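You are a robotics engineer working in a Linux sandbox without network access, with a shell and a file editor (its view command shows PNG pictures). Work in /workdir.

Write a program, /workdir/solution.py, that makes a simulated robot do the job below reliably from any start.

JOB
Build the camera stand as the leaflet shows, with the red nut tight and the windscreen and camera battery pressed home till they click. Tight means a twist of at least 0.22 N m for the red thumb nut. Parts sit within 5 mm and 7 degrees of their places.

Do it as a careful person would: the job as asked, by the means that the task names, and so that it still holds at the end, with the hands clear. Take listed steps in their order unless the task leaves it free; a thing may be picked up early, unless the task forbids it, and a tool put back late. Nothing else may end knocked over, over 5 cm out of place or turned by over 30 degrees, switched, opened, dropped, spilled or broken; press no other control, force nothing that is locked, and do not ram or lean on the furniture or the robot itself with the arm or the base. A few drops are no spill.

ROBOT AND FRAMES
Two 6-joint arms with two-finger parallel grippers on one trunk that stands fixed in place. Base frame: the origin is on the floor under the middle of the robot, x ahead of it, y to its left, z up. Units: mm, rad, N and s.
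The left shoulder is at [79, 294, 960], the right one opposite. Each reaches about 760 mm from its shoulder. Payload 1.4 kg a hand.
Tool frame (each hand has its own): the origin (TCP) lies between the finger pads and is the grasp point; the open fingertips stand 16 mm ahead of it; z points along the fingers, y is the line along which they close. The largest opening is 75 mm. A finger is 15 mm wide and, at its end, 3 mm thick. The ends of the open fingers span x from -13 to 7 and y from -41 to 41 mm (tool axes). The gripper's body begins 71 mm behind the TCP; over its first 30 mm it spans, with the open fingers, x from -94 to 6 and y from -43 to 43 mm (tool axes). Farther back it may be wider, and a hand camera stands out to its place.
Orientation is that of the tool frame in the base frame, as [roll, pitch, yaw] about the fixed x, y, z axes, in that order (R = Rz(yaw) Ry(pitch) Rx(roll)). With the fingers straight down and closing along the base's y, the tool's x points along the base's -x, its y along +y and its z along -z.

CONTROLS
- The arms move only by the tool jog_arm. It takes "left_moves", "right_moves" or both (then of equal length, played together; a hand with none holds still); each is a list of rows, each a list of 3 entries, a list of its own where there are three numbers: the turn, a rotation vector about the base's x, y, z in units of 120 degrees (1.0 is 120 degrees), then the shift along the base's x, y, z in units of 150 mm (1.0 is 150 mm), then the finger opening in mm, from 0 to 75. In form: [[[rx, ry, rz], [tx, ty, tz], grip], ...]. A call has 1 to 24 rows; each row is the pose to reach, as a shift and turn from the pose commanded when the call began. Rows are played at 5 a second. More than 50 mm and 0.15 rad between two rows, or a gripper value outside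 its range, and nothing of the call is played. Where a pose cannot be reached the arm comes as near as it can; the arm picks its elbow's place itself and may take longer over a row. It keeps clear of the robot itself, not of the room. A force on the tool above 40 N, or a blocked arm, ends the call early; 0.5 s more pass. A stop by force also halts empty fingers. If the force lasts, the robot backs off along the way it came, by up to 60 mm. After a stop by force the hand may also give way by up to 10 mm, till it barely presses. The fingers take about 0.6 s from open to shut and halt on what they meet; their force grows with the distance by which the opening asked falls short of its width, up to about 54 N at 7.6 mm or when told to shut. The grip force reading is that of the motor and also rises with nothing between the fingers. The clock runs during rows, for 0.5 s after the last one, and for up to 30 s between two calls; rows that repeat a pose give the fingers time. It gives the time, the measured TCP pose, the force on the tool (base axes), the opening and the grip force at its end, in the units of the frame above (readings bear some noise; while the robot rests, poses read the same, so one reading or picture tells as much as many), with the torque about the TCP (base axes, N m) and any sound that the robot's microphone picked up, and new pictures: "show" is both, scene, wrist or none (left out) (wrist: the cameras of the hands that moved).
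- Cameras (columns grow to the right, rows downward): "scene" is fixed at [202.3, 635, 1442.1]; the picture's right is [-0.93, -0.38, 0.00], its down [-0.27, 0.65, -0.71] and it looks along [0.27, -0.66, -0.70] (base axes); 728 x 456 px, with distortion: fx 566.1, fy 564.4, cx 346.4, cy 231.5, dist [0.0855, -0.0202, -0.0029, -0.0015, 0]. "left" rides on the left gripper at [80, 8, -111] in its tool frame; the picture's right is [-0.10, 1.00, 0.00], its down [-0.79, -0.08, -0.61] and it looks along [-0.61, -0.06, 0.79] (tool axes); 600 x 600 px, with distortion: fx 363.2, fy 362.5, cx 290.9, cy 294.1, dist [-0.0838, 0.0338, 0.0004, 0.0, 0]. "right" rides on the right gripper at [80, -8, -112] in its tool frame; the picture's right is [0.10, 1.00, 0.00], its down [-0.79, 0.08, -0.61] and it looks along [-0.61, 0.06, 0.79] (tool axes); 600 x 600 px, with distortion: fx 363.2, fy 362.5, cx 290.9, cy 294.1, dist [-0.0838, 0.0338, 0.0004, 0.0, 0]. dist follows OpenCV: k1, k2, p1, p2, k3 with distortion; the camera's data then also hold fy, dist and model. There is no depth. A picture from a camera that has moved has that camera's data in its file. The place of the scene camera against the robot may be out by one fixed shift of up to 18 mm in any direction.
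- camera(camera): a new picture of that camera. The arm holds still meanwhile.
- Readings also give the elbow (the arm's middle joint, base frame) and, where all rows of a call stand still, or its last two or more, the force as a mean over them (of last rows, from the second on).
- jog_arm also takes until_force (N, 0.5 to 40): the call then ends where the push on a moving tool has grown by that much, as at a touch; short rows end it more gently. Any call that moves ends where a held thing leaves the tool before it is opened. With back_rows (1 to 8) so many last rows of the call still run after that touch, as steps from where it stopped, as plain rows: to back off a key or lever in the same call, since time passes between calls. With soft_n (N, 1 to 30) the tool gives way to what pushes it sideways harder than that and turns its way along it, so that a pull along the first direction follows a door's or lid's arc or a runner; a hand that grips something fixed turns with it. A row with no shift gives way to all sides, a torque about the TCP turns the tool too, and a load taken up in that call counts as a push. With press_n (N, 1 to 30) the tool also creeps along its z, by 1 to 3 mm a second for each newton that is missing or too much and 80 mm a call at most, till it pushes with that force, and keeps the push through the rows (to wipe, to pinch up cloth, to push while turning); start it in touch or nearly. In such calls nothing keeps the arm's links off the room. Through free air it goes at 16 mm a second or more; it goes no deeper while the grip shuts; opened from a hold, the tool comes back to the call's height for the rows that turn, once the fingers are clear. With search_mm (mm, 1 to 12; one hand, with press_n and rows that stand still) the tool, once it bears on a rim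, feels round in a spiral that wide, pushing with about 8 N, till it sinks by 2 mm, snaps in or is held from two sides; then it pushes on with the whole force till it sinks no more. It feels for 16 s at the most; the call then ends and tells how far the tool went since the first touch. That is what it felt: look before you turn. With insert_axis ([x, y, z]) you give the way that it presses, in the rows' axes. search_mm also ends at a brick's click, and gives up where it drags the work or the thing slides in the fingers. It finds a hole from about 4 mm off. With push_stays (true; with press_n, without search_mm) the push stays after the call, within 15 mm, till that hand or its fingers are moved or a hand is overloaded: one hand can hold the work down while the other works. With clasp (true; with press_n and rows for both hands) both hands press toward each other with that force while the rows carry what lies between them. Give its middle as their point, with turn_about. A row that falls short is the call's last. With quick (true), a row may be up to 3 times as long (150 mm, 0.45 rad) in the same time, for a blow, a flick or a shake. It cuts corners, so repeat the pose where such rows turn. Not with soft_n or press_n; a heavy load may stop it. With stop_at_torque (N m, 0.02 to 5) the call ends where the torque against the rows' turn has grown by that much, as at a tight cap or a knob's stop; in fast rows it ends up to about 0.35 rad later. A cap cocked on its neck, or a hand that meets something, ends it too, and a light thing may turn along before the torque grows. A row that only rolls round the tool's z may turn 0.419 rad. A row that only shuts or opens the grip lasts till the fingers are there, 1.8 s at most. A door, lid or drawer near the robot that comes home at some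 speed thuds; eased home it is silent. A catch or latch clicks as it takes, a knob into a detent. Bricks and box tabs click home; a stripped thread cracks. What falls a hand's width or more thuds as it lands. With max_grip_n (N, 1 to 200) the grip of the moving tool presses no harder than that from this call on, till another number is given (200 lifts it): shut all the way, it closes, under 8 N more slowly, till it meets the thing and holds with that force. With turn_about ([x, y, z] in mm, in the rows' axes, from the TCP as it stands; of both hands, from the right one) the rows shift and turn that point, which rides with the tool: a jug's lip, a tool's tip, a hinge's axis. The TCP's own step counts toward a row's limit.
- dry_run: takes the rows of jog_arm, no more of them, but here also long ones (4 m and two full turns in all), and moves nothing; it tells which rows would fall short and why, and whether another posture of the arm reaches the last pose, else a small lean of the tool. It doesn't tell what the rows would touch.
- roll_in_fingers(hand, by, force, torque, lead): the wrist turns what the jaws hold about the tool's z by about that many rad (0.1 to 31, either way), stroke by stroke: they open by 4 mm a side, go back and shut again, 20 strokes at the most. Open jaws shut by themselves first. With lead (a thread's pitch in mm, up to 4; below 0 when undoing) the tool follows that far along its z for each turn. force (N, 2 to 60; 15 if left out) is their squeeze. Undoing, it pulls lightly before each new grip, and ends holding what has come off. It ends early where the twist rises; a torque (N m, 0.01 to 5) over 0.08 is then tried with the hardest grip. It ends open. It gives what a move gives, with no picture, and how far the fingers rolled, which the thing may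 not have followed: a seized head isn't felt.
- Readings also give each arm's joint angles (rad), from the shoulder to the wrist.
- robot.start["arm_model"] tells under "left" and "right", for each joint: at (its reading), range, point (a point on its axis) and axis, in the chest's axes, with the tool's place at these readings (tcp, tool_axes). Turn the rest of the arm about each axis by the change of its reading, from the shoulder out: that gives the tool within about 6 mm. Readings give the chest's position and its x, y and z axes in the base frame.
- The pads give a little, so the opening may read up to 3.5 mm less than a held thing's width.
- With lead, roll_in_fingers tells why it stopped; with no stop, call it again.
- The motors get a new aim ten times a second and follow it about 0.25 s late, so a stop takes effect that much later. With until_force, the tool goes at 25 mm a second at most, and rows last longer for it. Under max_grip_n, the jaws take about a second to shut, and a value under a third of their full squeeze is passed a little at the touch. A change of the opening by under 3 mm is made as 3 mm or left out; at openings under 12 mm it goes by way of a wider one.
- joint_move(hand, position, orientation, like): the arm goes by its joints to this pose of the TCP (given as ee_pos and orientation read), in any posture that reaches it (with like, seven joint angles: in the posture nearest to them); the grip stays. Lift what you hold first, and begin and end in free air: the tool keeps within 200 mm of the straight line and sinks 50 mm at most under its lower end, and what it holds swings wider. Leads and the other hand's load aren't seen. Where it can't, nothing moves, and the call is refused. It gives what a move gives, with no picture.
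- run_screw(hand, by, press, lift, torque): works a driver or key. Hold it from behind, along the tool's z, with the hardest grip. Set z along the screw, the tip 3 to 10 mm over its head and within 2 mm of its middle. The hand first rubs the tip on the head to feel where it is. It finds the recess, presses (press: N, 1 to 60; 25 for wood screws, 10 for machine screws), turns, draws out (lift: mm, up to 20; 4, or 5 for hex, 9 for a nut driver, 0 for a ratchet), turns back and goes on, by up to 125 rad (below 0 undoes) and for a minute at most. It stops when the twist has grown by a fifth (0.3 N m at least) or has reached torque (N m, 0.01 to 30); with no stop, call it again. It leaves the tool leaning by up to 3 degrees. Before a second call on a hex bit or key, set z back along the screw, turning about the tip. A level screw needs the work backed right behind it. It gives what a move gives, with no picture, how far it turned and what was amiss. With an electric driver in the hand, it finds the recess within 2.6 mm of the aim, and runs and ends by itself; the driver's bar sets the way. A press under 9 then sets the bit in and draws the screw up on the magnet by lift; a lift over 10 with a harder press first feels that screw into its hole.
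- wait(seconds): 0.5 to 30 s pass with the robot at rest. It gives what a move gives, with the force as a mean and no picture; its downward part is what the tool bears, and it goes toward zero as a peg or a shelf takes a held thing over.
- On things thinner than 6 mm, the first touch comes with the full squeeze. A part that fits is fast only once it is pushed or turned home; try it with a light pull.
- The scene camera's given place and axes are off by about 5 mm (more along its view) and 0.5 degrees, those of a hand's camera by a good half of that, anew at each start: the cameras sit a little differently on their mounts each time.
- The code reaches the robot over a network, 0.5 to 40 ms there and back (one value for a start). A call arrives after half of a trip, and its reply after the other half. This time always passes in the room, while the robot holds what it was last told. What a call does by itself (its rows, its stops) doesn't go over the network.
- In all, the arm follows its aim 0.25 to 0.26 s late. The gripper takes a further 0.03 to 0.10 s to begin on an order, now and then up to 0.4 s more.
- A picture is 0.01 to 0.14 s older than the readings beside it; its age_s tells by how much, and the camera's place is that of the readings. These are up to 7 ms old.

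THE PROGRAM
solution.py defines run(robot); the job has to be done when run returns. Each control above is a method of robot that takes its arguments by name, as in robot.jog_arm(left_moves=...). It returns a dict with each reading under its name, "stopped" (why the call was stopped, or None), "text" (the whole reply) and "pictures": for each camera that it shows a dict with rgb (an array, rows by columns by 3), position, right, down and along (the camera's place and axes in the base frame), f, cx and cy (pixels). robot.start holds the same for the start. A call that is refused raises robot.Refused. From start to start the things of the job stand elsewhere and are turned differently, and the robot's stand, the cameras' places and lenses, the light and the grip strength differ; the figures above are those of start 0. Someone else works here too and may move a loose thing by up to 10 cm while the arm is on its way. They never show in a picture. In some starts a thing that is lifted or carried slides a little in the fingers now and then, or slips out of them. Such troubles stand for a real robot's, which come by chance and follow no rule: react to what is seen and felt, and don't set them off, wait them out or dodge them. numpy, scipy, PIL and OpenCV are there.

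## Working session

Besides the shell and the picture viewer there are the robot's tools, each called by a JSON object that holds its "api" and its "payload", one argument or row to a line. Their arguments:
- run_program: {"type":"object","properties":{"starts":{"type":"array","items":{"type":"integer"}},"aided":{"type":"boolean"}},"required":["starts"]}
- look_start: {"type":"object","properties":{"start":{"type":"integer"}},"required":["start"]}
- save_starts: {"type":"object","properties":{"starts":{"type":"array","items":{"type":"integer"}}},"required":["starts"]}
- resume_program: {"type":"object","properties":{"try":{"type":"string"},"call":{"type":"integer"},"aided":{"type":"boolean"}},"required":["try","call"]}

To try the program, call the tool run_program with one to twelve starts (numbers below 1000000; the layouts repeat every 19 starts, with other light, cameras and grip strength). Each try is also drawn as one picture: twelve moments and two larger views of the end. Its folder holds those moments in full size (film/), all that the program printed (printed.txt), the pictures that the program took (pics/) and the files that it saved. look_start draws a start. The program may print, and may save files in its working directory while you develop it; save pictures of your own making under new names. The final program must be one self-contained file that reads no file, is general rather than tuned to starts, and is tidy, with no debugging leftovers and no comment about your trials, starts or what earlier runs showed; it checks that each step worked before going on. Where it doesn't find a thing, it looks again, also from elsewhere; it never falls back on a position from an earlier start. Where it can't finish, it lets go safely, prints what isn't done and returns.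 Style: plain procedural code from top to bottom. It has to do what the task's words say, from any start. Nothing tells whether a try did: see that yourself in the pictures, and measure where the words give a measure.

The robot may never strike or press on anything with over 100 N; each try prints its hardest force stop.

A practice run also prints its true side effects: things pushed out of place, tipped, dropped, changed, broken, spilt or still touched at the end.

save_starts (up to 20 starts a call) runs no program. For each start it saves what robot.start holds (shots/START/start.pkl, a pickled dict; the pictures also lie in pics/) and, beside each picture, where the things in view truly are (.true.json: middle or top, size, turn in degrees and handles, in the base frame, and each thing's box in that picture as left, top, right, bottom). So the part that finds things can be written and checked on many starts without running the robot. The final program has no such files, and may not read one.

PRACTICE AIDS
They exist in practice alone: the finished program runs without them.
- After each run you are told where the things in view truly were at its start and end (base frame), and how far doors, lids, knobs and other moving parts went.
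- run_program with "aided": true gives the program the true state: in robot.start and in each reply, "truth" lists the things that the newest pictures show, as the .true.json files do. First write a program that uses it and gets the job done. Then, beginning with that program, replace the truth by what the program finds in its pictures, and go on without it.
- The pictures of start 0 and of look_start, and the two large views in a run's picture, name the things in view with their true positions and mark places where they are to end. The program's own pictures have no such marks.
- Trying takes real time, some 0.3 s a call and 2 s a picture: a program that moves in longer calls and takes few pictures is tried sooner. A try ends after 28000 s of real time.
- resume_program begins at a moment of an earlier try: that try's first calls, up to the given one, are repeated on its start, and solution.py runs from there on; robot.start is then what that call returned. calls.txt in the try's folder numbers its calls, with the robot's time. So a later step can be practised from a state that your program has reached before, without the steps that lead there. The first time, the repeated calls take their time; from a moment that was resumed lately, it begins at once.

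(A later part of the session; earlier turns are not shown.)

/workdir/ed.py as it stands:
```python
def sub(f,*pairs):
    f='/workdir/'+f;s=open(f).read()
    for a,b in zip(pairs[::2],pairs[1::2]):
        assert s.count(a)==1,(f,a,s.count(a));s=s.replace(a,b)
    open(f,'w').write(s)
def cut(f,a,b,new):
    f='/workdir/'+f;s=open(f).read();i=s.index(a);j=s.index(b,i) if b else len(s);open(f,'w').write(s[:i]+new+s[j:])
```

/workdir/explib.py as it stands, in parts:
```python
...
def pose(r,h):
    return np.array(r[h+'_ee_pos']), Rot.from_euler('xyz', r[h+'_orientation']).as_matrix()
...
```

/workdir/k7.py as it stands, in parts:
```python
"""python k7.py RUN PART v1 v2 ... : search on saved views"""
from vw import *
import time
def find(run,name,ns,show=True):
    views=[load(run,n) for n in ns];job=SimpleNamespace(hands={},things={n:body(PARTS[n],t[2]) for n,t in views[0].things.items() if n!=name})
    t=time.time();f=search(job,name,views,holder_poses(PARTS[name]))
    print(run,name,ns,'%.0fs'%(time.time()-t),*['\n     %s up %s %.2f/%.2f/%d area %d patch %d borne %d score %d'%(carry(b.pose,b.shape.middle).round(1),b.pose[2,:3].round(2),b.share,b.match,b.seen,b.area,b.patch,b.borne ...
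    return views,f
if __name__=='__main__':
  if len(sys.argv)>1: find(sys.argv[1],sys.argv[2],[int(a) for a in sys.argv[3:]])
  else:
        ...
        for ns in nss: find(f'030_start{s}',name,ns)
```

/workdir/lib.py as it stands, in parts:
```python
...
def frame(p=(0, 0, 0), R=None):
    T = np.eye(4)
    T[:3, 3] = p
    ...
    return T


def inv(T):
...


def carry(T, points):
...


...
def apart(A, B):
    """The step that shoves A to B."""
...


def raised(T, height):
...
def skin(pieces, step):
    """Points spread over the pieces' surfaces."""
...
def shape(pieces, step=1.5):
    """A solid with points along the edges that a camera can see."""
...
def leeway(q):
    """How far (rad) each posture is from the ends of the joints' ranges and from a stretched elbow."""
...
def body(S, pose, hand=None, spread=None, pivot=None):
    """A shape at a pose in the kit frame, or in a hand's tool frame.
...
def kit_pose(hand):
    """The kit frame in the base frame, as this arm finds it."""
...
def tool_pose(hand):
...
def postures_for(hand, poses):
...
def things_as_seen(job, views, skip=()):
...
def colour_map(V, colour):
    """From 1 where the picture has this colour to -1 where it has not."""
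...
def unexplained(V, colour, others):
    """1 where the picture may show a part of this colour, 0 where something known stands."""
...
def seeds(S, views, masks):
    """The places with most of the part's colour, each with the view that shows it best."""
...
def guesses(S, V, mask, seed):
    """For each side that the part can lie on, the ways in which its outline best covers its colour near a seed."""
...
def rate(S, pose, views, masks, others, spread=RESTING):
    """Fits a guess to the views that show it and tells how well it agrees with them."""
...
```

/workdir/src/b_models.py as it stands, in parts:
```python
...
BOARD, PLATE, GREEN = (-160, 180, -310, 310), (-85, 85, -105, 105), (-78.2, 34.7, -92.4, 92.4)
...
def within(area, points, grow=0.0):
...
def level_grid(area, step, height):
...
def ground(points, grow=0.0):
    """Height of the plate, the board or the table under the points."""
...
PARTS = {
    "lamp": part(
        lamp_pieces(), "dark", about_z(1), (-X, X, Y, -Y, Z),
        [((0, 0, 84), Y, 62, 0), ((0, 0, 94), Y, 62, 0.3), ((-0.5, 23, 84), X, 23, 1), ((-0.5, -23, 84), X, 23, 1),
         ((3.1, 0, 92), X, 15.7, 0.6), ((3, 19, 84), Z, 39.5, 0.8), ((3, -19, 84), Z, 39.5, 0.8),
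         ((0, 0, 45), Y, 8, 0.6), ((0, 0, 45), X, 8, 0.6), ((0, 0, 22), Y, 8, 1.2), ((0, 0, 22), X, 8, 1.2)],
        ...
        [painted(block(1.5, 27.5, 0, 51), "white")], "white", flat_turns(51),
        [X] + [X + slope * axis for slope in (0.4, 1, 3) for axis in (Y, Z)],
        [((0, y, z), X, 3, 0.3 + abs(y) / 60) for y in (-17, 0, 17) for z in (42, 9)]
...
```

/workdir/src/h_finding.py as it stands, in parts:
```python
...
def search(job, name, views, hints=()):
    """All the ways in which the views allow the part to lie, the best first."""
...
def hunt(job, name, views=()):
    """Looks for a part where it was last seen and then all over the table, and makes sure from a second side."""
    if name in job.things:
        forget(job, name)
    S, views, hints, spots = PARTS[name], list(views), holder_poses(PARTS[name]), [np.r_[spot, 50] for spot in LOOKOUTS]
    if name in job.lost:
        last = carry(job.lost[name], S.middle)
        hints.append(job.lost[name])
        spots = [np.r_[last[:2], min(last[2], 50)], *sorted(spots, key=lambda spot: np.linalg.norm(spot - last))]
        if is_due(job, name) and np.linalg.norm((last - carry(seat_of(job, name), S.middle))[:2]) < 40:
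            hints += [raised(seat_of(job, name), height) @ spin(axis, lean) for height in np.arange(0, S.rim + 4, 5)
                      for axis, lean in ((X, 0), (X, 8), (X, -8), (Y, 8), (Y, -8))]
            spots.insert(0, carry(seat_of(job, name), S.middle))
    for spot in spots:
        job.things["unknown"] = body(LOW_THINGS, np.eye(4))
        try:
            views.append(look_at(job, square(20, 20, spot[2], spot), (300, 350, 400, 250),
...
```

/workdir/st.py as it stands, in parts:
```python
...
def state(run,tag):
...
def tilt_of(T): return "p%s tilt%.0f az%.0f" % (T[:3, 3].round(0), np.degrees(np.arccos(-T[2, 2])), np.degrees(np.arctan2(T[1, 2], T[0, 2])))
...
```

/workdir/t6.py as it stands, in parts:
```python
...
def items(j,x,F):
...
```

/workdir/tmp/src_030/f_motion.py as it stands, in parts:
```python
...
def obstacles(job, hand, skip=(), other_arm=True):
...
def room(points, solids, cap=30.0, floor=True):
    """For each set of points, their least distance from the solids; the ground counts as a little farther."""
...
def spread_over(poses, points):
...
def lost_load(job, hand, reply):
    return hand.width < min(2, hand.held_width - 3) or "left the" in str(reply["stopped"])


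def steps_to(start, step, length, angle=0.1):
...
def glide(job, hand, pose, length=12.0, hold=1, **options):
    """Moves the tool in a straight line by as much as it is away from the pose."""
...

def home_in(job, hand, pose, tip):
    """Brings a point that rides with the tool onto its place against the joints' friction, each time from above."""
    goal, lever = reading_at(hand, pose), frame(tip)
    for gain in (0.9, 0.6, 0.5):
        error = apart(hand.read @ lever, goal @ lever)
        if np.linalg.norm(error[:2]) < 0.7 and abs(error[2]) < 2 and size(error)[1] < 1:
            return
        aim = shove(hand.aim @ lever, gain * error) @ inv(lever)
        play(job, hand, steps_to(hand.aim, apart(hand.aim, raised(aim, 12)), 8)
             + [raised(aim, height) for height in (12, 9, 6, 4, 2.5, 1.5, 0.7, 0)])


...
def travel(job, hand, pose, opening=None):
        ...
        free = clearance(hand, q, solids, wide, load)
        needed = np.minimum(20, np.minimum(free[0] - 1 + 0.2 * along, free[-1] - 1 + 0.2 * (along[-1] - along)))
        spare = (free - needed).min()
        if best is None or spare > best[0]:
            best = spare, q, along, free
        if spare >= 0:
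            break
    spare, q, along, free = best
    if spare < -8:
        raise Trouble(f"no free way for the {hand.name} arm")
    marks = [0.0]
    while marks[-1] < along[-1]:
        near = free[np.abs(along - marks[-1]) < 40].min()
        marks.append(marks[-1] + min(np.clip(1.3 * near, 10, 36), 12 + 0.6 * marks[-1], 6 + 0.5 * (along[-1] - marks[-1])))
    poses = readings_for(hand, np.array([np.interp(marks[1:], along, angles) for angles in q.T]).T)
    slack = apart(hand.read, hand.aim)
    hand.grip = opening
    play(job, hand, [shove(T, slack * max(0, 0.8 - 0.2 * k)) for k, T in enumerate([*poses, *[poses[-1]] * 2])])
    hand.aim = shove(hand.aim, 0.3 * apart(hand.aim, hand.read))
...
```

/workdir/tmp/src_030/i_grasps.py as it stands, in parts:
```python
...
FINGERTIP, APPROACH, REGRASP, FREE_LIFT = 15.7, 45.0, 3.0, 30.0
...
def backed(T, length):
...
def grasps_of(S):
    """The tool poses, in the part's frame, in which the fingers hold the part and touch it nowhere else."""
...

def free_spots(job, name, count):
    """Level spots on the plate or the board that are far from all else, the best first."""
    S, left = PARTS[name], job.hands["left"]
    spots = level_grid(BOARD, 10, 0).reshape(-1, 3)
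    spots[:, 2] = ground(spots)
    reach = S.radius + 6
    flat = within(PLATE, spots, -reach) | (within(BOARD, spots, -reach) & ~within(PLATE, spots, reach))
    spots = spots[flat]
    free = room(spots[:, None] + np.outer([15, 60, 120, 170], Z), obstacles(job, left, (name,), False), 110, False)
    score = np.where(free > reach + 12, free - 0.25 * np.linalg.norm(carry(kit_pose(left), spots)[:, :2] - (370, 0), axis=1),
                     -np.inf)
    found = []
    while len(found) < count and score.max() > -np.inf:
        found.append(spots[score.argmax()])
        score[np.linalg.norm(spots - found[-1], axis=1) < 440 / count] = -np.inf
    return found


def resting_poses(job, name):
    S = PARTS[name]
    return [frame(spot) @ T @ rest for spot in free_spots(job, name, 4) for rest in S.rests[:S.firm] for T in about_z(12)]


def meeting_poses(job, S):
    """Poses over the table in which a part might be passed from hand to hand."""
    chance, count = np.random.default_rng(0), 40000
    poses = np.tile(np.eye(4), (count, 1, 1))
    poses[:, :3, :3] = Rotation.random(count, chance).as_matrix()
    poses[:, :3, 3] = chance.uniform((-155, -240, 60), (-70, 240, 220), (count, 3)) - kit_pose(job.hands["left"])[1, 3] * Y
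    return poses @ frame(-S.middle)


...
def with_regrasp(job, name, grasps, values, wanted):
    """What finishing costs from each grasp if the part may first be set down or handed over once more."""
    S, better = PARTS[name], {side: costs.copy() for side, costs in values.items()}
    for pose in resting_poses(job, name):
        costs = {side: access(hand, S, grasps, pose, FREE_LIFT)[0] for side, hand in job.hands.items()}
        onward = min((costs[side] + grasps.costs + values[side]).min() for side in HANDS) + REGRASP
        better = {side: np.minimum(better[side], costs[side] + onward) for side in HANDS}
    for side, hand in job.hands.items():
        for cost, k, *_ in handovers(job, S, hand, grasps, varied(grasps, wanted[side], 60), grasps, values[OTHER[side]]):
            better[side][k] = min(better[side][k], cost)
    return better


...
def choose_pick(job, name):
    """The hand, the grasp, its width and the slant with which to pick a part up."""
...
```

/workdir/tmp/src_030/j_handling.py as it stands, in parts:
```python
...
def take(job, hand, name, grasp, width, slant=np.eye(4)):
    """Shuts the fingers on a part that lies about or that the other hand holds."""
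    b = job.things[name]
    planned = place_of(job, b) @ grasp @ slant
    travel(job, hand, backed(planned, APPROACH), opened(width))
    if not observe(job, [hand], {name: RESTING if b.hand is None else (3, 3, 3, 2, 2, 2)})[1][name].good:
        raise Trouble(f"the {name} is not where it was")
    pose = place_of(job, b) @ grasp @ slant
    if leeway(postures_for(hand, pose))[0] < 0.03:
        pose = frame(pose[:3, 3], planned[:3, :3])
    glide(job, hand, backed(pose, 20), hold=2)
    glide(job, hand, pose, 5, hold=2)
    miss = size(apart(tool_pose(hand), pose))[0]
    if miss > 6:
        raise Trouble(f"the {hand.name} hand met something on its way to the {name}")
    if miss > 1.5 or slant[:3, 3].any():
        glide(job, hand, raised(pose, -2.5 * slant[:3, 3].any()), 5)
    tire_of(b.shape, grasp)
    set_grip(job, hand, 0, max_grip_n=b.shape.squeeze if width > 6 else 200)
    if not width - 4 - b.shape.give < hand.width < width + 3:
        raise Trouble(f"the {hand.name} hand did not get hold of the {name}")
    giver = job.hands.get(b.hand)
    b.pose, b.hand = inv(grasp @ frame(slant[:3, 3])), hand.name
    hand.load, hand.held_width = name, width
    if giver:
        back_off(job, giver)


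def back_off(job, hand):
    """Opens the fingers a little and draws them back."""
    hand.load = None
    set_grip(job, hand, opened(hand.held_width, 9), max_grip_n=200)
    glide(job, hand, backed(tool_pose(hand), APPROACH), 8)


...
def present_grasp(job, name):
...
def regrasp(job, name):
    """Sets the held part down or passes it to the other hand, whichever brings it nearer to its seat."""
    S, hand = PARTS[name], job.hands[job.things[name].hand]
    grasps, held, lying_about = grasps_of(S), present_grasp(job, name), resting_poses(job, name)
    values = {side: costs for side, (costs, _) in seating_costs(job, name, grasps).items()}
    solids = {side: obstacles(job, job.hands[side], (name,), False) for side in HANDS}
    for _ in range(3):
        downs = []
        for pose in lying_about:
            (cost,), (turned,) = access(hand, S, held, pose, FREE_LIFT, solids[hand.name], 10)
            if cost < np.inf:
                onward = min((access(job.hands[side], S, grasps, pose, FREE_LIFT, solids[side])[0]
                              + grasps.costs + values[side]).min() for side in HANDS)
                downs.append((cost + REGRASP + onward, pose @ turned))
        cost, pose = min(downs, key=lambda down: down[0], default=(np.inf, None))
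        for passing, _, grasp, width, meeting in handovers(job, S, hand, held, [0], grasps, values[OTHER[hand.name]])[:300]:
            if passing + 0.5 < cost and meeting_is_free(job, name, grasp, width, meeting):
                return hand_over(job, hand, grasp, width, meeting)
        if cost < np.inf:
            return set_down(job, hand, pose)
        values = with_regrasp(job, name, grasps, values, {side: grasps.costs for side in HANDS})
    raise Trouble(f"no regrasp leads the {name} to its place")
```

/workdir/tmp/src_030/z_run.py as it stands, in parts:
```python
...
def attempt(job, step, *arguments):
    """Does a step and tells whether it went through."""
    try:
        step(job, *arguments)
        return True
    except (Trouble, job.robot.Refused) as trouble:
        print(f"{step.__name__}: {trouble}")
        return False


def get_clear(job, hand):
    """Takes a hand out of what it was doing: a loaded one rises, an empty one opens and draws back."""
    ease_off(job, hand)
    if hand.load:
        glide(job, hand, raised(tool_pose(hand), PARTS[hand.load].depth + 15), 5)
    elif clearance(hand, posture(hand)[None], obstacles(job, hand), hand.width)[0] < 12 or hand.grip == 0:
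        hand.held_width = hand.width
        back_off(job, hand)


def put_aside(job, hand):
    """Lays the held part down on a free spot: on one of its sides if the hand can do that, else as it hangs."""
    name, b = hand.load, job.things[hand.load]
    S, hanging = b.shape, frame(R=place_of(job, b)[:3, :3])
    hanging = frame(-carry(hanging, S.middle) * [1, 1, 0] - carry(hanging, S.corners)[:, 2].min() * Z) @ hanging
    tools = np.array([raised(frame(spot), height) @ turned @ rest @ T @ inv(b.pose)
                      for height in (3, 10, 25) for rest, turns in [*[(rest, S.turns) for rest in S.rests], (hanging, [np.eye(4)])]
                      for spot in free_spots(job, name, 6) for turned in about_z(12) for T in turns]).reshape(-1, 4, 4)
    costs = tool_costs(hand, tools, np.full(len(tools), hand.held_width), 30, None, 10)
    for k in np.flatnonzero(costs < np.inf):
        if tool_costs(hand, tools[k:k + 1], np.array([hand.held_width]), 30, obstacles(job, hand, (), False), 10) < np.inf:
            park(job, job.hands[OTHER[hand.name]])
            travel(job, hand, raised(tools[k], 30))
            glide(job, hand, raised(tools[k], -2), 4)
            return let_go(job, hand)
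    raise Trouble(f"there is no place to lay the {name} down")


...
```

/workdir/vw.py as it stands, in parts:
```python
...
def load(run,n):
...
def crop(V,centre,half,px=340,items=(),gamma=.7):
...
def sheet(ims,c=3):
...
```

```bash
cd /workdir; cat > tmp/q.py <<'E'
import sys;sys.path.insert(0,'.')
from vw import *
sheet([crop(load('032_start104',n),(84,58,90),130,270) for n in (78,79,80,81)]+[crop(load('032_start111',n),(57,-141,25),60,270) for n in (25,26,27,28)],4)
E
python tmp/q.py
```

```text
(no output)
```

View /workdir/tmp/m.png

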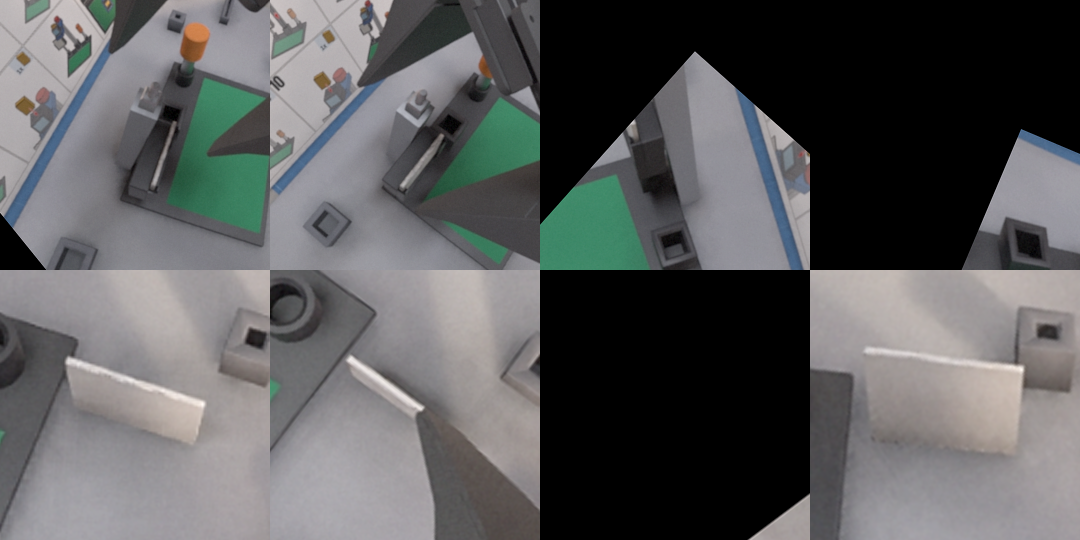

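```bash
cd /workdir; cp -r src tmp/src_032; cat > tmp/e.py <<'E'
import sys;sys.path.insert(0,'.')
from ed import *
sub('src/f_motion.py','min(2, hand.held_width - 3)','min(2, hand.held_width / 3)',
'''    if spare < -8:
        raise''','''    if spare < -8:
        hand.shunned += [pose] * 2
        raise''')
sub('src/j_handling.py','if not width - 4 - b.shape.give < hand.width < width + 3:','if not max(width - 4 - b.shape.give, 1) < hand.width < width + 3:',
'''    glide(job, hand, backed(tool_pose(hand), APPROACH), 8)
''','''    withdraw(job, hand, backed(tool_pose(hand), APPROACH), 8)
''')
sub('src/f_motion.py','''def home_in(''','''def withdraw(job, hand, pose, length):
    """Glides toward a pose as far as the arm reaches."""
    way = steps_to(tool_pose(hand), apart(tool_pose(hand), pose), 5)
    count = np.cumprod(leeway(postures_for(hand, np.array(way))) > -0.05).sum()
    if count:
        glide(job, hand, way[count - 1], length)


def home_in(''')
sub('src/z_run.py','glide(job, hand, raised(tool_pose(hand), PARTS[hand.load].depth + 15), 5)','withdraw(job, hand, raised(tool_pose(hand), PARTS[hand.load].depth + 15), 5)')
sub('src/b_models.py','[X] + [X + slope * axis for slope in (0.4, 1, 3) for axis in (Y, Z)],','[X, Y, Z] + [X + slope * axis for slope in (0.4, 1, 3) for axis in (Y, Z)],')
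cut('src/i_grasps.py','def free_spots(','def meeting_poses(','''def free_spots(job, name, count):
    """Level spots on the plate or the board that are far from all else, the best first."""
    left, reach = job.hands["left"], min(PARTS[name].radius, 65) + 6
    spots = level_grid(BOARD, 10, 0).reshape(-1, 3)
    spots[:, 2] = ground(spots)
    spots = spots[within(PLATE, spots, -reach) | (within(BOARD, spots, -reach) & ~within(PLATE, spots, reach))]
    free = room(spots[:, None] + np.outer([15, 60, 120, 170], Z), obstacles(job, left, (name,), False), 110, False)
    out_of_the_way = np.linalg.norm(carry(kit_pose(left), spots)[:, :2] - (370, 0), axis=1)
    score, found = np.where(free > reach + 12, free - 0.25 * out_of_the_way, -np.inf), []
    while len(found) < count and score.max() > -np.inf:
        found.append(spots[score.argmax()])
        score[np.linalg.norm(spots - found[-1], axis=1) < 440 / count] = -np.inf
    return found


def resting_poses(job, name, rests, count=4):
    """Poses in which the part lies on level ground at a free spot."""
    poses = [frame(spot) @ T @ rest for spot in free_spots(job, name, count) for rest in rests for T in about_z(12)]
    points = spread_over(np.reshape(poses, (-1, 4, 4)), PARTS[name].skin[::8])
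    free = room(points, obstacles(job, job.hands["left"], (name,), False), floor=False)
    return [pose for pose, gap_left, steps in zip(poses, free, np.ptp(ground(points), axis=1)) if gap_left > 10 and not steps]


''')
sub('src/i_grasps.py','for pose in resting_poses(job, name):','for pose in resting_poses(job, name, S.rests[:S.firm]):')
sub('src/j_handling.py','''    grasps, held, lying_about = grasps_of(S), present_grasp(job, name), resting_poses(job, name)
''','''    grasps, held, lying_about = grasps_of(S), present_grasp(job, name), resting_poses(job, name, S.rests[:S.firm])
''')
sub('src/z_run.py','''    tools = np.array([raised(frame(spot), height) @ turned @ rest @ T @ inv(b.pose)
                      for height in (3, 10, 25) for rest, turns in [*[(rest, S.turns) for rest in S.rests], (hanging, [np.eye(4)])]
                      for spot in free_spots(job, name, 6) for turned in about_z(12) for T in turns]).reshape(-1, 4, 4)
''','''    poses = [pose @ T for pose in resting_poses(job, name, S.rests[:max(S.firm, 1)], 6) for T in S.turns]
    poses += resting_poses(job, name, [hanging], 6)
    tools = np.reshape([raised(pose, height) @ inv(b.pose) for height in (3, 10, 25) for pose in poses], (-1, 4, 4))
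''')
sub('src/h_finding.py','''        hints.append(job.lost[name])
''','''        hints += [job.lost[name], raised(job.lost[name], ground(last) - carry(job.lost[name], S.corners)[:, 2].min())]
''')
E
python tmp/e.py; python mk.py; python k7.py 032_start111 diffuser 25;python k7.py 032_start111 diffuser 25 28; python k7.py 032_start104 post 78 79
cat > tmp/q.py <<'E'
import sys;sys.path.insert(0,'.')
from st import *
job=state('032_start107','end');t=time.time()
print(free_spots(job,'post',4),len(resting_poses(job,'post',PARTS['post'].rests[:1])))
print(len(resting_poses(job,'diffuser',[])))
try:
  hand,grasp,width,slant=choose_pick(job,'post');print(hand.name,tilt_of(job.things['post'].pose@grasp),time.time()-t)
except Trouble as e: print(e)
for n in PARTS: print(n,PARTS[n].radius)
from vw import load
job=state('032_start104','post1');T=job.lost['post'];S=PARTS['post']
h=raised(T,-carry(T,S.corners)[:,2].min());print(h)
for ns in ([78],[78,79]):
  views=[load('032_start104',n) for n in ns];f=search(job,'post',views,[h]);print([(carry(b.pose,S.middle),b.share,b.seen) for b in f])
E
python tmp/q.py
```

```text
032_start111 diffuser [25] 6s
032_start111 diffuser [25, 28] 7s
032_start104 post [78, 79] 2s
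[] 0
0
right p[  30. -103.   38.] tilt47 az77 8.011440992355347
lamp 61.52145967058974
diffuser 37.53331853167263
microphone 45.70557952810576
windscreen 24.20743687382041
post 95.05787710652916
arm 67.12048867521749
nut 19.91381430063061
camera 40.50925820105819
battery 21.418449990603897
[[  1.    -0.     0.   101.28]
 [  0.     1.     0.    59.81]
 [ -0.    -0.     1.     0.08]
 [  0.     0.     0.     1.  ]]
[]
[]
```

```bash
cd /workdir; sed -i 's/min(PARTS\[name\].radius, 65) + 6/min(PARTS[name].radius, 50) + 6/' src/i_grasps.py; python mk.py; cat > tmp/q.py <<'E'
import sys;sys.path.insert(0,'.')
from st import *
job=state('032_start107','end');t=time.time()
print(free_spots(job,'post',4),len(resting_poses(job,'post',PARTS['post'].rests[:1])))
from vw import *
ims=[]
for run,name,ns in (('032_start111','diffuser',[25]),('032_start111','diffuser',[28]),('032_start104','post',[78]),('032_start104','post',[79])):
  S=PARTS[name];views=[load(run,n) for n in ns];job=SimpleNamespace(hands={},things={n:body(PARTS[n],t[2]) for n,t in views[0].things.items() if n!=name})
  others=things_as_seen(job,[],(name,));masks=[unexplained(V,S.colour,others) for V in views]
  print(run,ns)
  for seed,k in seeds(S,views,masks):
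    r=sorted((rate(S,p,views,masks,others) for p in guesses(S,views[k],masks[k],seed)),key=lambda b:-b.score)
    print(' seed',seed,[(carry(b.pose,S.middle).round(),b.pose[2,:3].round(1),round(b.share,2),b.seen,int(b.area),b.borne) for b in r[:2]])
  V=views[0];m=((colour_map(V,S.colour)*masks[0]+1)*127).astype(np.uint8);V.raw=cv2.merge([m]*3)
  ims.append(crop(V,(57,-141,25) if name=='diffuser' else (84,58,90),60 if name=='diffuser' else 130,250,gamma=1))
sheet(ims,4)
E
python tmp/q.py
```

```text
[array([-100.,  250.,    0.])] 0
032_start111 [25]
 seed [ 150.  -105.     1.5] [(array([151., -95.,   3.]), array([-1.,  0.,  0.]), np.float64(0.34), 160, 3265, True), (array([151., -97.,   2.]), array([-1. ,  0.1, -0. ]), np.float64(0.33), 218, 3169, True)]
 seed [  45.  -350.     1.5] [(array([  47., -345.,   -2.]), array([-1. , -0.1,  0. ]), np.float64(0.44), 124, 2845, True), (array([  46., -344.,   -1.]), array([-1. , -0. , -0.1]), np.float64(0.42), 139, 2726, True)]
 seed [ 155.  -190.     1.5] [(array([ 162., -186.,    2.]), array([-1.,  0.,  0.]), np.float64(0.43), 155, 2408, True), (array([ 152., -191.,    5.]), array([-1. ,  0.2, -0. ]), np.float64(0.41), 125, 2450, True)]
 seed [ -50.  -275.     1.5] [(array([ -52., -274.,   27.]), array([-0. ,  0.1, -1. ]), np.float64(0.35), 131, 856, True), (array([ -43., -296.,    2.]), array([-1., -0., -0.]), np.float64(0.07), 57, 1063, True)]
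 seed [ 110.  -130.     1.5] [(array([151., -95.,   3.]), array([-1., -0.,  0.]), np.float64(0.37), 212, 3266, True), (array([163., -97.,   2.]), array([-1., -0., -0.]), np.float64(0.3), 175, 2820, True)]
032_start111 [28]
 seed [ 150.  -105.     1.5] [(array([ 120., -105.,   28.]), array([ 0. ,  0.1, -1. ]), np.float64(0.52), 154, 3959, True), (array([151., -99.,   3.]), array([-1. ,  0.1, -0. ]), np.float64(0.33), 138, 3609, True)]
 seed [ -75.  -480.     1.5] [(array([ -80., -464.,   23.]), array([ 0., -1.,  0.]), np.float64(0.05), 64, 1831, True), (array([ -71., -493.,   -3.]), array([-1.,  0.,  0.]), np.float64(0.0), 96, 2018, True)]
 seed [  85.  -155.     1.5] [(array([ 110., -128.,   29.]), array([-0.1, -1. ,  0. ]), np.float64(0.63), 180, 3815, True), (array([ 111., -121.,   28.]), array([-0.3, -1. , -0. ]), np.float64(0.53), 202, 4129, True)]
 seed [   5.  -135.     1.5] [(array([  74., -146.,   27.]), array([ 0.1, -0.1, -1. ]), np.float64(0.58), 178, 2121, True), (array([  71., -147.,   29.]), array([-0.1, -1. , -0.1]), np.float64(0.56), 181, 2074, True)]
 seed [   0.  -345.     1.5] [(array([   6., -345.,   -1.]), array([-1. ,  0. , -0.1]), np.float64(0.32), 219, 2386, True), (array([   7., -347.,   -2.]), array([-1. ,  0.1,  0. ]), np.float64(0.29), 219, 2442, True)]
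032_start104 [78]
 seed [105.  55.  10.] [(array([93., -3., 14.]), array([-1.,  0.,  0.]), np.float64(0.43), 311, 2738, True), (array([ 94., -18.,  14.]), array([-1. , -0. , -0.1]), np.float64(0.38), 328, 3230, True)]
 seed [  85. -280.   10.] [(array([ 114., -238.,   12.]), array([-1. ,  0.1,  0. ]), np.float64(0.27), 197, 2268, True), (array([  96., -257.,   12.]), array([-1. , -0.1, -0. ]), np.float64(0.23), 194, 2321, True)]
 seed [100.  10.  10.] [(array([93., 12., 15.]), array([-1. , -0. ,  0.1]), np.float64(0.44), 307, 2815, True), (array([94., 12., 13.]), array([-1. , -0. , -0.1]), np.float64(0.4), 272, 3291, True)]
 seed [100. -35.  10.] [(array([95., 16., 15.]), array([-1. , -0.1,  0. ]), np.float64(0.41), 357, 3171, True), (array([94., 12., 13.]), array([-1. ,  0. , -0.1]), np.float64(0.4), 271, 3250, True)]
 seed [165.  40.  10.] [(array([93., -7., 14.]), array([-1. ,  0. ,  0.1]), np.float64(0.4), 308, 2740, True), (array([ 94., -27.,  15.]), array([-1. , -0.1,  0. ]), np.float64(0.34), 333, 3322, True)]
032_start104 [79]
 seed [110.  30.  10.] [(array([128.,  -8.,  13.]), array([-1. , -0.1, -0. ]), np.float64(0.27), 282, 3271, True), (array([97., -9., 14.]), array([-1. ,  0. , -0.1]), np.float64(0.21), 303, 3084, True)]
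 seed [105. -15.  10.] [(array([130.,  -6.,  13.]), array([-1.,  0., -0.]), np.float64(0.35), 254, 2877, True), (array([120.,  13.,  13.]), array([-1., -0.,  0.]), np.float64(0.28), 291, 2750, True)]
 seed [ 120. -120.   10.] [(array([ 98., -12.,  14.]), array([-1. , -0.1, -0.1]), np.float64(0.32), 345, 3524, False), (array([120., -15.,  12.]), array([-1.,  0., -0.]), np.float64(0.15), 193, 3626, True)]
 seed [145. -55.  10.] [(array([98., -3., 12.]), array([-1. , -0.2,  0. ]), np.float64(0.3), 303, 3379, True), (array([ 95., -21.,  14.]), array([-1. , -0.1, -0. ]), np.float64(0.3), 319, 3379, False)]
 seed [ 20. 115.  10.] [(array([105.,  30.,  13.]), array([-1. ,  0.1, -0.1]), np.float64(0.32), 188, 2357, False), (array([96., -6., 13.]), array([-1. , -0. ,  0.1]), np.float64(0.22), 330, 2864, False)]
```

View /workdir/tmp/m.png

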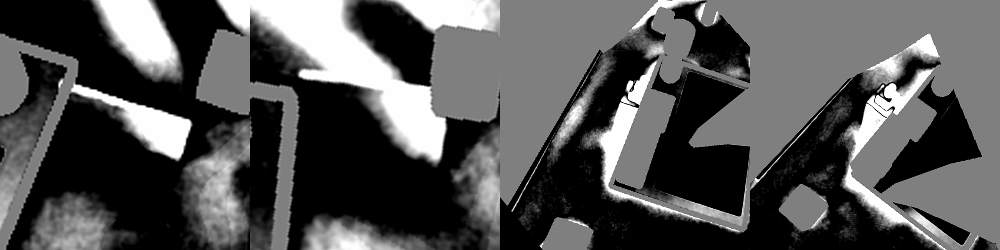

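```bash
cd /workdir; cat > tmp/e.py <<'E'
import sys;sys.path.insert(0,'.')
from ed import *
sub('src/i_grasps.py','''    return [pose for pose, gap_left, steps in zip(poses, free, np.ptp(ground(points), axis=1)) if gap_left > 10 and not steps]
''','''    sunk = (ground(points, 3) - points[..., 2]).max(1)
    return [pose for pose, fits in zip(poses, (free > 10) & (sunk < 1)) if fits]
''')
sub('src/z_run.py','except (Trouble, job.robot.Refused) as trouble:','except (Trouble, job.robot.Refused, ValueError, LookupError, cv2.error) as trouble:')
sub('dev.py','except (Trouble, job.robot.Refused) as trouble:','except (Trouble, job.robot.Refused, ValueError, LookupError, cv2.error) as trouble:')
E
python tmp/e.py; python mk.py; cat > tmp/q.py <<'E'
import sys;sys.path.insert(0,'.')
from st import *
job=state('032_start107','end');t=time.time()
for n in PARTS: print(n,len(free_spots(job,n,4)),len(resting_poses(job,n,PARTS[n].rests[:PARTS[n].firm])),end='; ')
E
python tmp/q.py
```

```text
lamp 1 60; diffuser 4 0; microphone 2 24; windscreen 4 144; post 1 4; arm 1 48; nut 4 144; camera 4 288; battery 4 144; 
```

{"api": "run_program", "payload": {
  "starts": [38,39,40,41,42,43,44,45,46,47,48,49]
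}}

```text
start 38: the program ran to its end; ended at 1030 s after 426 calls; force stops 0; side effects: none; picture: runs/033_start38/film.png
truly, at the start (base frame, mm): silver post middle [603.0, 175.0, 839.0], turned -90.0 degrees; blue camera arm middle [507.0, 303.0, 755.0], turned -9.0 degrees; black camera middle [357.0, 54.0, 774.0], turned 93.0 degrees; small lamp middle [638.0, -52.0, 757.0], turned 3.0 degrees; white diffuser middle [528.0, -255.0, 770.0], turned -90.0 degrees; silver microphone middle [618.0, -270.0, 789.0], turned -90.0 degrees; red thumb nut middle [419.0, 189.0, 756.0], turned -26.0 degrees; yellow camera battery middle [569.0, -352.0, 746.0], turned -163.0 degrees; orange windscreen middle [337.0, -110.0, 760.0], turned -77.0 degrees; stand plate middle [498.0, 0.0, 767.0], turned -90.0 degrees; grey kit board middle [508.0, 0.0, 755.0], turned -90.0 degrees
truly, at the end (base frame, mm): silver post middle [559.0, 0.0, 847.0], turned -90.0 degrees; blue camera arm middle [513.0, 0.0, 923.0], turned -91.0 degrees; black camera middle [477.0, 1.0, 933.0], turned -91.0 degrees; small lamp middle [560.0, 76.0, 805.0], turned -91.0 degrees; white diffuser middle [553.0, 76.0, 845.0], turned -91.0 degrees; silver microphone middle [560.0, -76.0, 797.0], turned -91.0 degrees; red thumb nut middle [557.0, 0.0, 939.0], turned 0.0 degrees; yellow camera battery middle [477.0, 1.0, 959.0], turned 90.0 degrees; orange windscreen middle [560.0, -76.0, 836.0], turned -173.0 degrees
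[19] the lamp is not where it was
The camera stand is built.

start 39: the program ran to its end; ended at 901 s after 384 calls; force stops 0; side effects: none; picture: runs/033_start39/film.png
truly, at the start (base frame, mm): silver post middle [553.0, 175.0, 839.0], turned -90.0 degrees; blue camera arm middle [508.0, 363.0, 753.0], turned -172.0 degrees; black camera middle [395.0, -182.0, 775.0], turned -6.0 degrees; small lamp middle [587.0, -120.0, 757.0], turned 35.0 degrees; white diffuser middle [478.0, -255.0, 770.0], turned -90.0 degrees; silver microphone middle [568.0, -270.0, 789.0], turned -90.0 degrees; red thumb nut middle [304.0, 15.0, 756.0], turned 109.0 degrees; yellow camera battery middle [455.0, -325.0, 748.0], turned -77.0 degrees; orange windscreen middle [314.0, -86.0, 759.0], turned -120.0 degrees; stand plate middle [448.0, 0.0, 767.0], turned -90.0 degrees; grey kit board middle [458.0, 0.0, 755.0], turned -90.0 degrees
truly, at the end (base frame, mm): silver post middle [509.0, 0.0, 847.0], turned -90.0 degrees; blue camera arm middle [463.0, 0.0, 923.0], turned -90.0 degrees; black camera middle [427.0, 1.0, 933.0], turned -90.0 degrees; silver microphone middle [510.0, -76.0, 797.0], turned -87.0 degrees; red thumb nut middle [507.0, 0.0, 939.0], turned 128.0 degrees; yellow camera battery middle [427.0, 1.0, 959.0], turned -90.0 degrees; orange windscreen middle [510.0, -76.0, 836.0], turned 90.0 degrees
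[158] the windscreen does not sit in its place
The camera stand is built.

start 40: the program ran to its end; ended at 904 s after 388 calls; force stops 0; side effects: none; picture: runs/033_start40/film.png
truly, at the start (base frame, mm): silver post middle [603.0, 275.0, 839.0], turned -90.0 degrees; blue camera arm middle [577.0, 376.0, 755.0], turned -173.0 degrees; black camera middle [363.0, -56.0, 774.0], turned -101.0 degrees; small lamp middle [635.0, -12.0, 757.0], turned -26.0 degrees; white diffuser middle [528.0, -155.0, 770.0], turned -90.0 degrees; silver microphone middle [618.0, -170.0, 789.0], turned -90.0 degrees; red thumb nut middle [357.0, 239.0, 756.0], turned -43.0 degrees; yellow camera battery middle [498.0, -289.0, 746.0], turned 54.0 degrees; orange windscreen middle [364.0, 110.0, 759.0], turned 1.0 degrees; stand plate middle [498.0, 100.0, 767.0], turned -90.0 degrees; grey kit board middle [508.0, 100.0, 755.0], turned -90.0 degrees
truly, at the end (base frame, mm): silver post middle [559.0, 100.0, 847.0], turned -90.0 degrees; blue camera arm middle [513.0, 100.0, 923.0], turned -90.0 degrees; black camera middle [477.0, 100.0, 933.0], turned -90.0 degrees; small lamp middle [559.0, 176.0, 805.0], turned -92.0 degrees; white diffuser middle [553.0, 176.0, 845.0], turned -92.0 degrees; silver microphone middle [560.0, 24.0, 797.0], turned -46.0 degrees; red thumb nut middle [557.0, 100.0, 939.0], turned -26.0 degrees; yellow camera battery middle [477.0, 100.0, 959.0], turned 90.0 degrees; orange windscreen middle [560.0, 24.0, 836.0], turned 44.0 degrees
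The camera stand is built.

start 41: the program ran to its end; ended at 1321 s after 597 calls; force stops 0; side effects: none; picture: runs/033_start41/film.png
truly, at the start (base frame, mm): silver post middle [553.0, 275.0, 839.0], turned -90.0 degrees; blue camera arm middle [398.0, 380.0, 755.0], turned 92.0 degrees; black camera middle [392.0, -80.0, 775.0], turned 61.0 degrees; small lamp middle [569.0, 120.0, 757.0], turned 150.0 degrees; white diffuser middle [478.0, -155.0, 770.0], turned -90.0 degrees; silver microphone middle [568.0, -170.0, 789.0], turned -90.0 degrees; red thumb nut middle [427.0, 247.0, 756.0], turned 136.0 degrees; yellow camera battery middle [562.0, -276.0, 746.0], turned 118.0 degrees; orange windscreen middle [293.0, 59.0, 759.0], turned -147.0 degrees; stand plate middle [448.0, 100.0, 767.0], turned -90.0 degrees; grey kit board middle [458.0, 100.0, 755.0], turned -90.0 degrees; stand leaflet middle [751.0, 96.0, 873.0], turned -91.0 degrees
truly, at the end (base frame, mm): silver post middle [509.0, 100.0, 847.0], turned -90.0 degrees; blue camera arm middle [463.0, 100.0, 923.0], turned -90.0 degrees; black camera middle [427.0, 100.0, 933.0], turned -90.0 degrees; white diffuser middle [503.0, 176.0, 845.0], turned -89.0 degrees; silver microphone middle [510.0, 24.0, 797.0], turned -90.0 degrees; red thumb nut middle [507.0, 100.0, 939.0], turned 71.0 degrees; yellow camera battery middle [427.0, 100.0, 960.0], turned -90.0 degrees; orange windscreen middle [510.0, 24.0, 836.0], turned 60.0 degrees; stand plate middle [448.0, 100.0, 767.0], turned -90.0 degrees
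[207] the windscreen does not enter its seat
[265] the windscreen does not enter its seat
[494] the camera slipped out of the left hand
The camera stand is built.

start 42: the program ran to its end; ended at 921 s after 396 calls; force stops 0; side effects: none; picture: runs/033_start42/film.png
truly, at the start (base frame, mm): silver post middle [553.0, 225.0, 839.0], turned -90.0 degrees; blue camera arm middle [476.0, 265.0, 755.0], turned -12.0 degrees; black camera middle [305.0, 123.0, 774.0], turned 52.0 degrees; small lamp middle [570.0, -60.0, 757.0], turned 79.0 degrees; white diffuser middle [478.0, -205.0, 770.0], turned -90.0 degrees; silver microphone middle [568.0, -220.0, 789.0], turned -90.0 degrees; red thumb nut middle [298.0, 224.0, 756.0], turned -122.0 degrees; yellow camera battery middle [376.0, -258.0, 751.0], turned 32.0 degrees; orange windscreen middle [326.0, -70.0, 759.0], turned -60.0 degrees; stand plate middle [448.0, 50.0, 767.0], turned -90.0 degrees; grey kit board middle [458.0, 50.0, 755.0], turned -90.0 degrees
truly, at the end (base frame, mm): silver post middle [509.0, 50.0, 847.0], turned -90.0 degrees; blue camera arm middle [463.0, 50.0, 923.0], turned -90.0 degrees; black camera middle [427.0, 49.0, 933.0], turned -90.0 degrees; small lamp middle [509.0, 126.0, 805.0], turned -90.0 degrees; white diffuser middle [503.0, 125.0, 845.0], turned -90.0 degrees; silver microphone middle [510.0, -26.0, 797.0], turned -89.0 degrees; red thumb nut middle [507.0, 50.0, 939.0], turned -92.0 degrees; yellow camera battery middle [427.0, 49.0, 959.0], turned -91.0 degrees; orange windscreen middle [510.0, -26.0, 836.0], turned 46.0 degrees
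The camera stand is built.

start 43: the program ran to its end; ended at 915 s after 405 calls; force stops 0; side effects: none; picture: runs/033_start43/film.png
truly, at the start (base frame, mm): silver post middle [603.0, 125.0, 839.0], turned -90.0 degrees; blue camera arm middle [553.0, 254.0, 755.0], turned 141.0 degrees; black camera middle [441.0, -211.0, 775.0], turned -26.0 degrees; small lamp middle [603.0, -230.0, 797.0], turned -90.0 degrees; white diffuser middle [528.0, -305.0, 770.0], turned -90.0 degrees; silver microphone middle [618.0, -320.0, 789.0], turned -90.0 degrees; red thumb nut middle [373.0, -107.0, 756.0], turned -105.0 degrees; yellow camera battery middle [464.0, -341.0, 751.0], turned 153.0 degrees; orange windscreen middle [354.0, -227.0, 759.0], turned -57.0 degrees; stand plate middle [498.0, -50.0, 767.0], turned -90.0 degrees; grey kit board middle [508.0, -50.0, 755.0], turned -90.0 degrees
truly, at the end (base frame, mm): silver post middle [559.0, -50.0, 847.0], turned -90.0 degrees; blue camera arm middle [512.0, -49.0, 923.0], turned -91.0 degrees; black camera middle [477.0, -49.0, 933.0], turned -92.0 degrees; small lamp middle [559.0, 26.0, 805.0], turned -89.0 degrees; white diffuser middle [553.0, 25.0, 845.0], turned -89.0 degrees; silver microphone middle [560.0, -126.0, 797.0], turned -59.0 degrees; red thumb nut middle [557.0, -50.0, 939.0], turned -142.0 degrees; yellow camera battery middle [477.0, -49.0, 959.0], turned -93.0 degrees; orange windscreen middle [560.0, -126.0, 836.0], turned -179.0 degrees
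The camera stand is built.

start 44: the program ran to its end; ended at 956 s after 418 calls; force stops 0; side effects: none; picture: runs/033_start44/film.png
truly, at the start (base frame, mm): silver post middle [553.0, 275.0, 839.0], turned -90.0 degrees; blue camera arm middle [408.0, 429.0, 754.0], turned -172.0 degrees; black camera middle [291.0, 38.0, 774.0], turned -161.0 degrees; small lamp middle [594.0, 152.0, 757.0], turned -13.0 degrees; white diffuser middle [478.0, -155.0, 770.0], turned -90.0 degrees; silver microphone middle [568.0, -170.0, 789.0], turned -90.0 degrees; red thumb nut middle [300.0, 191.0, 756.0], turned -31.0 degrees; yellow camera battery middle [369.0, -220.0, 749.0], turned 46.0 degrees; orange windscreen middle [299.0, 104.0, 759.0], turned 86.0 degrees; stand plate middle [448.0, 100.0, 767.0], turned -90.0 degrees; grey kit board middle [458.0, 100.0, 755.0], turned -90.0 degrees
truly, at the end (base frame, mm): silver post middle [509.0, 100.0, 847.0], turned -90.0 degrees; blue camera arm middle [463.0, 100.0, 923.0], turned -91.0 degrees; black camera middle [428.0, 101.0, 933.0], turned -91.0 degrees; small lamp middle [509.0, 176.0, 805.0], turned -90.0 degrees; white diffuser middle [503.0, 177.0, 845.0], turned -90.0 degrees; silver microphone middle [510.0, 24.0, 797.0], turned -89.0 degrees; red thumb nut middle [507.0, 100.0, 939.0], turned -26.0 degrees; yellow camera battery middle [427.0, 101.0, 959.0], turned 89.0 degrees; orange windscreen middle [510.0, 24.0, 836.0], turned 45.0 degrees
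The camera stand is built.

start 45: the program ran to its end; ended at 1366 s after 574 calls; force stops 0; side effects: none; picture: runs/033_start45/film.png
truly, at the start (base frame, mm): silver post middle [553.0, 275.0, 839.0], turned -90.0 degrees; blue camera arm middle [421.0, 281.0, 755.0], turned -123.0 degrees; black camera middle [318.0, 63.0, 774.0], turned -115.0 degrees; small lamp middle [581.0, -29.0, 757.0], turned 49.0 degrees; white diffuser middle [478.0, -155.0, 770.0], turned -90.0 degrees; silver microphone middle [568.0, -170.0, 789.0], turned -90.0 degrees; red thumb nut middle [289.0, 131.0, 756.0], turned -81.0 degrees; yellow camera battery middle [420.0, -141.0, 751.0], turned 24.0 degrees; orange windscreen middle [323.0, -2.0, 759.0], turned 106.0 degrees; stand plate middle [448.0, 100.0, 767.0], turned -90.0 degrees; grey kit board middle [458.0, 100.0, 755.0], turned -90.0 degrees
truly, at the end (base frame, mm): silver post middle [509.0, 100.0, 847.0], turned -90.0 degrees; blue camera arm middle [463.0, 100.0, 923.0], turned -90.0 degrees; black camera middle [297.0, 54.0, 765.0], turned -149.0 degrees; small lamp middle [510.0, 176.0, 805.0], turned -88.0 degrees; white diffuser middle [503.0, 176.0, 845.0], turned -88.0 degrees; silver microphone middle [510.0, 24.0, 797.0], turned -89.0 degrees; red thumb nut middle [508.0, 100.0, 939.0], turned -65.0 degrees; orange windscreen middle [510.0, 24.0, 836.0], turned 133.0 degrees; stand plate middle [448.0, 100.0, 767.0], turned -90.0 degrees
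[30] the lamp slipped out of the right hand
[394] the battery does not show in the right hand
[408] the left hand did not get hold of the battery
[451] the battery is not to be found
[481] the battery is not to be found
[511] the battery is not to be found
[541] the battery is not to be found
[571] the battery is not to be found
[571] giving up on the battery
Not done: battery

start 46: the program ran to its end; ended at 991 s after 430 calls; force stops 1, the hardest at 44 N; side effects: rig battery is still touched; picture: runs/033_start46/film.png
truly, at the start (base frame, mm): silver post middle [603.0, 325.0, 839.0], turned -90.0 degrees; blue camera arm middle [598.0, 416.0, 755.0], turned 115.0 degrees; black camera middle [459.0, -27.0, 774.0], turned -115.0 degrees; small lamp middle [694.0, 71.0, 773.0], turned -180.0 degrees; white diffuser middle [528.0, -105.0, 770.0], turned -90.0 degrees; silver microphone middle [618.0, -120.0, 789.0], turned -90.0 degrees; red thumb nut middle [370.0, -3.0, 756.0], turned 158.0 degrees; yellow camera battery middle [379.0, -154.0, 751.0], turned 95.0 degrees; orange windscreen middle [350.0, 61.0, 759.0], turned -171.0 degrees; stand plate middle [498.0, 150.0, 767.0], turned -90.0 degrees; grey kit board middle [508.0, 150.0, 755.0], turned -90.0 degrees
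truly, at the end (base frame, mm): silver post middle [559.0, 150.0, 847.0], turned -90.0 degrees; blue camera arm middle [513.0, 150.0, 923.0], turned -90.0 degrees; black camera middle [282.0, -428.0, 943.0], turned -91.0 degrees; small lamp middle [560.0, 226.0, 805.0], turned -91.0 degrees; white diffuser middle [553.0, 226.0, 845.0], turned -91.0 degrees; silver microphone middle [560.0, 74.0, 797.0], turned -88.0 degrees; red thumb nut middle [558.0, 150.0, 939.0], turned 123.0 degrees; yellow camera battery middle [294.0, -428.0, 965.0], turned 89.0 degrees; orange windscreen middle [560.0, 74.0, 836.0], turned 118.0 degrees; stand plate middle [498.0, 150.0, 767.0], turned -90.0 degrees; grey kit board middle [508.0, 150.0, 755.0], turned -90.0 degrees
[401] the battery does not show in the right hand
[411] the right arm was stopped: stopped in row 12 (right hand): the force on the tool passed its limit at 44 
[414] no free way for the right arm
[417] no free way for the right arm
[420] no free way for the right arm
[423] no free way for the right arm
[426] no free way for the right arm
[426] giving up on the battery
[428] no free way for the right arm
Not done: battery

start 47: the program ran to its end; ended at 1073 s after 457 calls; force stops 0; side effects: none; picture: runs/033_start47/film.png
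truly, at the start (base frame, mm): silver post middle [553.0, 325.0, 839.0], turned -90.0 degrees; blue camera arm middle [458.0, 424.0, 755.0], turned -87.0 degrees; black camera middle [308.0, -7.0, 774.0], turned -172.0 degrees; small lamp middle [591.0, 236.0, 757.0], turned 168.0 degrees; white diffuser middle [478.0, -105.0, 770.0], turned -90.0 degrees; silver microphone middle [568.0, -120.0, 789.0], turned -90.0 degrees; red thumb nut middle [278.0, 290.0, 751.0], turned -15.0 degrees; yellow camera battery middle [616.0, -120.0, 751.0], turned -18.0 degrees; orange windscreen middle [410.0, 292.0, 759.0], turned 68.0 degrees; stand plate middle [448.0, 150.0, 767.0], turned -90.0 degrees; grey kit board middle [458.0, 150.0, 755.0], turned -90.0 degrees
truly, at the end (base frame, mm): silver post middle [509.0, 150.0, 847.0], turned -90.0 degrees; blue camera arm middle [463.0, 150.0, 923.0], turned -90.0 degrees; black camera middle [428.0, 151.0, 933.0], turned -90.0 degrees; small lamp middle [509.0, 226.0, 805.0], turned -91.0 degrees; white diffuser middle [503.0, 226.0, 845.0], turned -90.0 degrees; silver microphone middle [510.0, 74.0, 797.0], turned -58.0 degrees; red thumb nut middle [507.0, 150.0, 939.0], turned -43.0 degrees; yellow camera battery middle [427.0, 151.0, 960.0], turned -90.0 degrees; orange windscreen middle [510.0, 74.0, 836.0], turned 166.0 degrees; stand plate middle [448.0, 150.0, 767.0], turned -90.0 degrees; grey kit board middle [458.0, 150.0, 755.0], turned -90.0 degrees
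[223] the post does not show in the left hand
[409] the battery is not where it was
The camera stand is built.

start 48: the program ran to its end; ended at 1059 s after 456 calls; force stops 0; side effects: none; picture: runs/033_start48/film.png
truly, at the start (base frame, mm): silver post middle [603.0, 175.0, 839.0], turned -90.0 degrees; blue camera arm middle [545.0, 308.0, 755.0], turned 39.0 degrees; black camera middle [355.0, 22.0, 774.0], turned -31.0 degrees; small lamp middle [629.0, -94.0, 757.0], turned -28.0 degrees; white diffuser middle [528.0, -255.0, 770.0], turned -90.0 degrees; silver microphone middle [618.0, -270.0, 789.0], turned -90.0 degrees; red thumb nut middle [455.0, 154.0, 756.0], turned -32.0 degrees; yellow camera battery middle [557.0, -272.0, 751.0], turned -179.0 degrees; orange windscreen middle [343.0, -166.0, 759.0], turned 153.0 degrees; stand plate middle [498.0, 0.0, 767.0], turned -90.0 degrees; grey kit board middle [508.0, 0.0, 755.0], turned -90.0 degrees
truly, at the end (base frame, mm): silver post middle [559.0, 0.0, 847.0], turned -90.0 degrees; blue camera arm middle [513.0, 1.0, 923.0], turned -91.0 degrees; black camera middle [477.0, 1.0, 933.0], turned -91.0 degrees; small lamp middle [559.0, 76.0, 805.0], turned -90.0 degrees; white diffuser middle [553.0, 76.0, 845.0], turned 90.0 degrees; silver microphone middle [560.0, -76.0, 797.0], turned -91.0 degrees; red thumb nut middle [557.0, 0.0, 939.0], turned -27.0 degrees; yellow camera battery middle [477.0, 1.0, 959.0], turned -91.0 degrees; orange windscreen middle [560.0, -76.0, 836.0], turned 166.0 degrees
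[74] the right hand did not get hold of the diffuser
The camera stand is built.

start 49: the program ran to its end; ended at 966 s after 429 calls; force stops 0; side effects: none; picture: runs/033_start49/film.png
truly, at the start (base frame, mm): silver post middle [553.0, 225.0, 839.0], turned -90.0 degrees; blue camera arm middle [560.0, 320.0, 755.0], turned 32.0 degrees; black camera middle [358.0, -115.0, 776.0], turned -90.0 degrees; small lamp middle [596.0, -117.0, 757.0], turned 179.0 degrees; white diffuser middle [478.0, -205.0, 770.0], turned -90.0 degrees; silver microphone middle [568.0, -220.0, 789.0], turned -90.0 degrees; red thumb nut middle [497.0, 200.0, 756.0], turned 76.0 degrees; yellow camera battery middle [429.0, -294.0, 746.0], turned -158.0 degrees; orange windscreen middle [276.0, 48.0, 757.0], turned -135.0 degrees; stand plate middle [448.0, 50.0, 767.0], turned -90.0 degrees; grey kit board middle [458.0, 50.0, 755.0], turned -90.0 degrees
truly, at the end (base frame, mm): silver post middle [509.0, 50.0, 847.0], turned -90.0 degrees; blue camera arm middle [463.0, 50.0, 923.0], turned -91.0 degrees; black camera middle [428.0, 51.0, 933.0], turned -91.0 degrees; silver microphone middle [510.0, -26.0, 797.0], turned -48.0 degrees; red thumb nut middle [507.0, 50.0, 939.0], turned 57.0 degrees; yellow camera battery middle [427.0, 51.0, 960.0], turned -91.0 degrees; orange windscreen middle [510.0, -26.0, 836.0], turned 143.0 degrees
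The camera stand is built.
```

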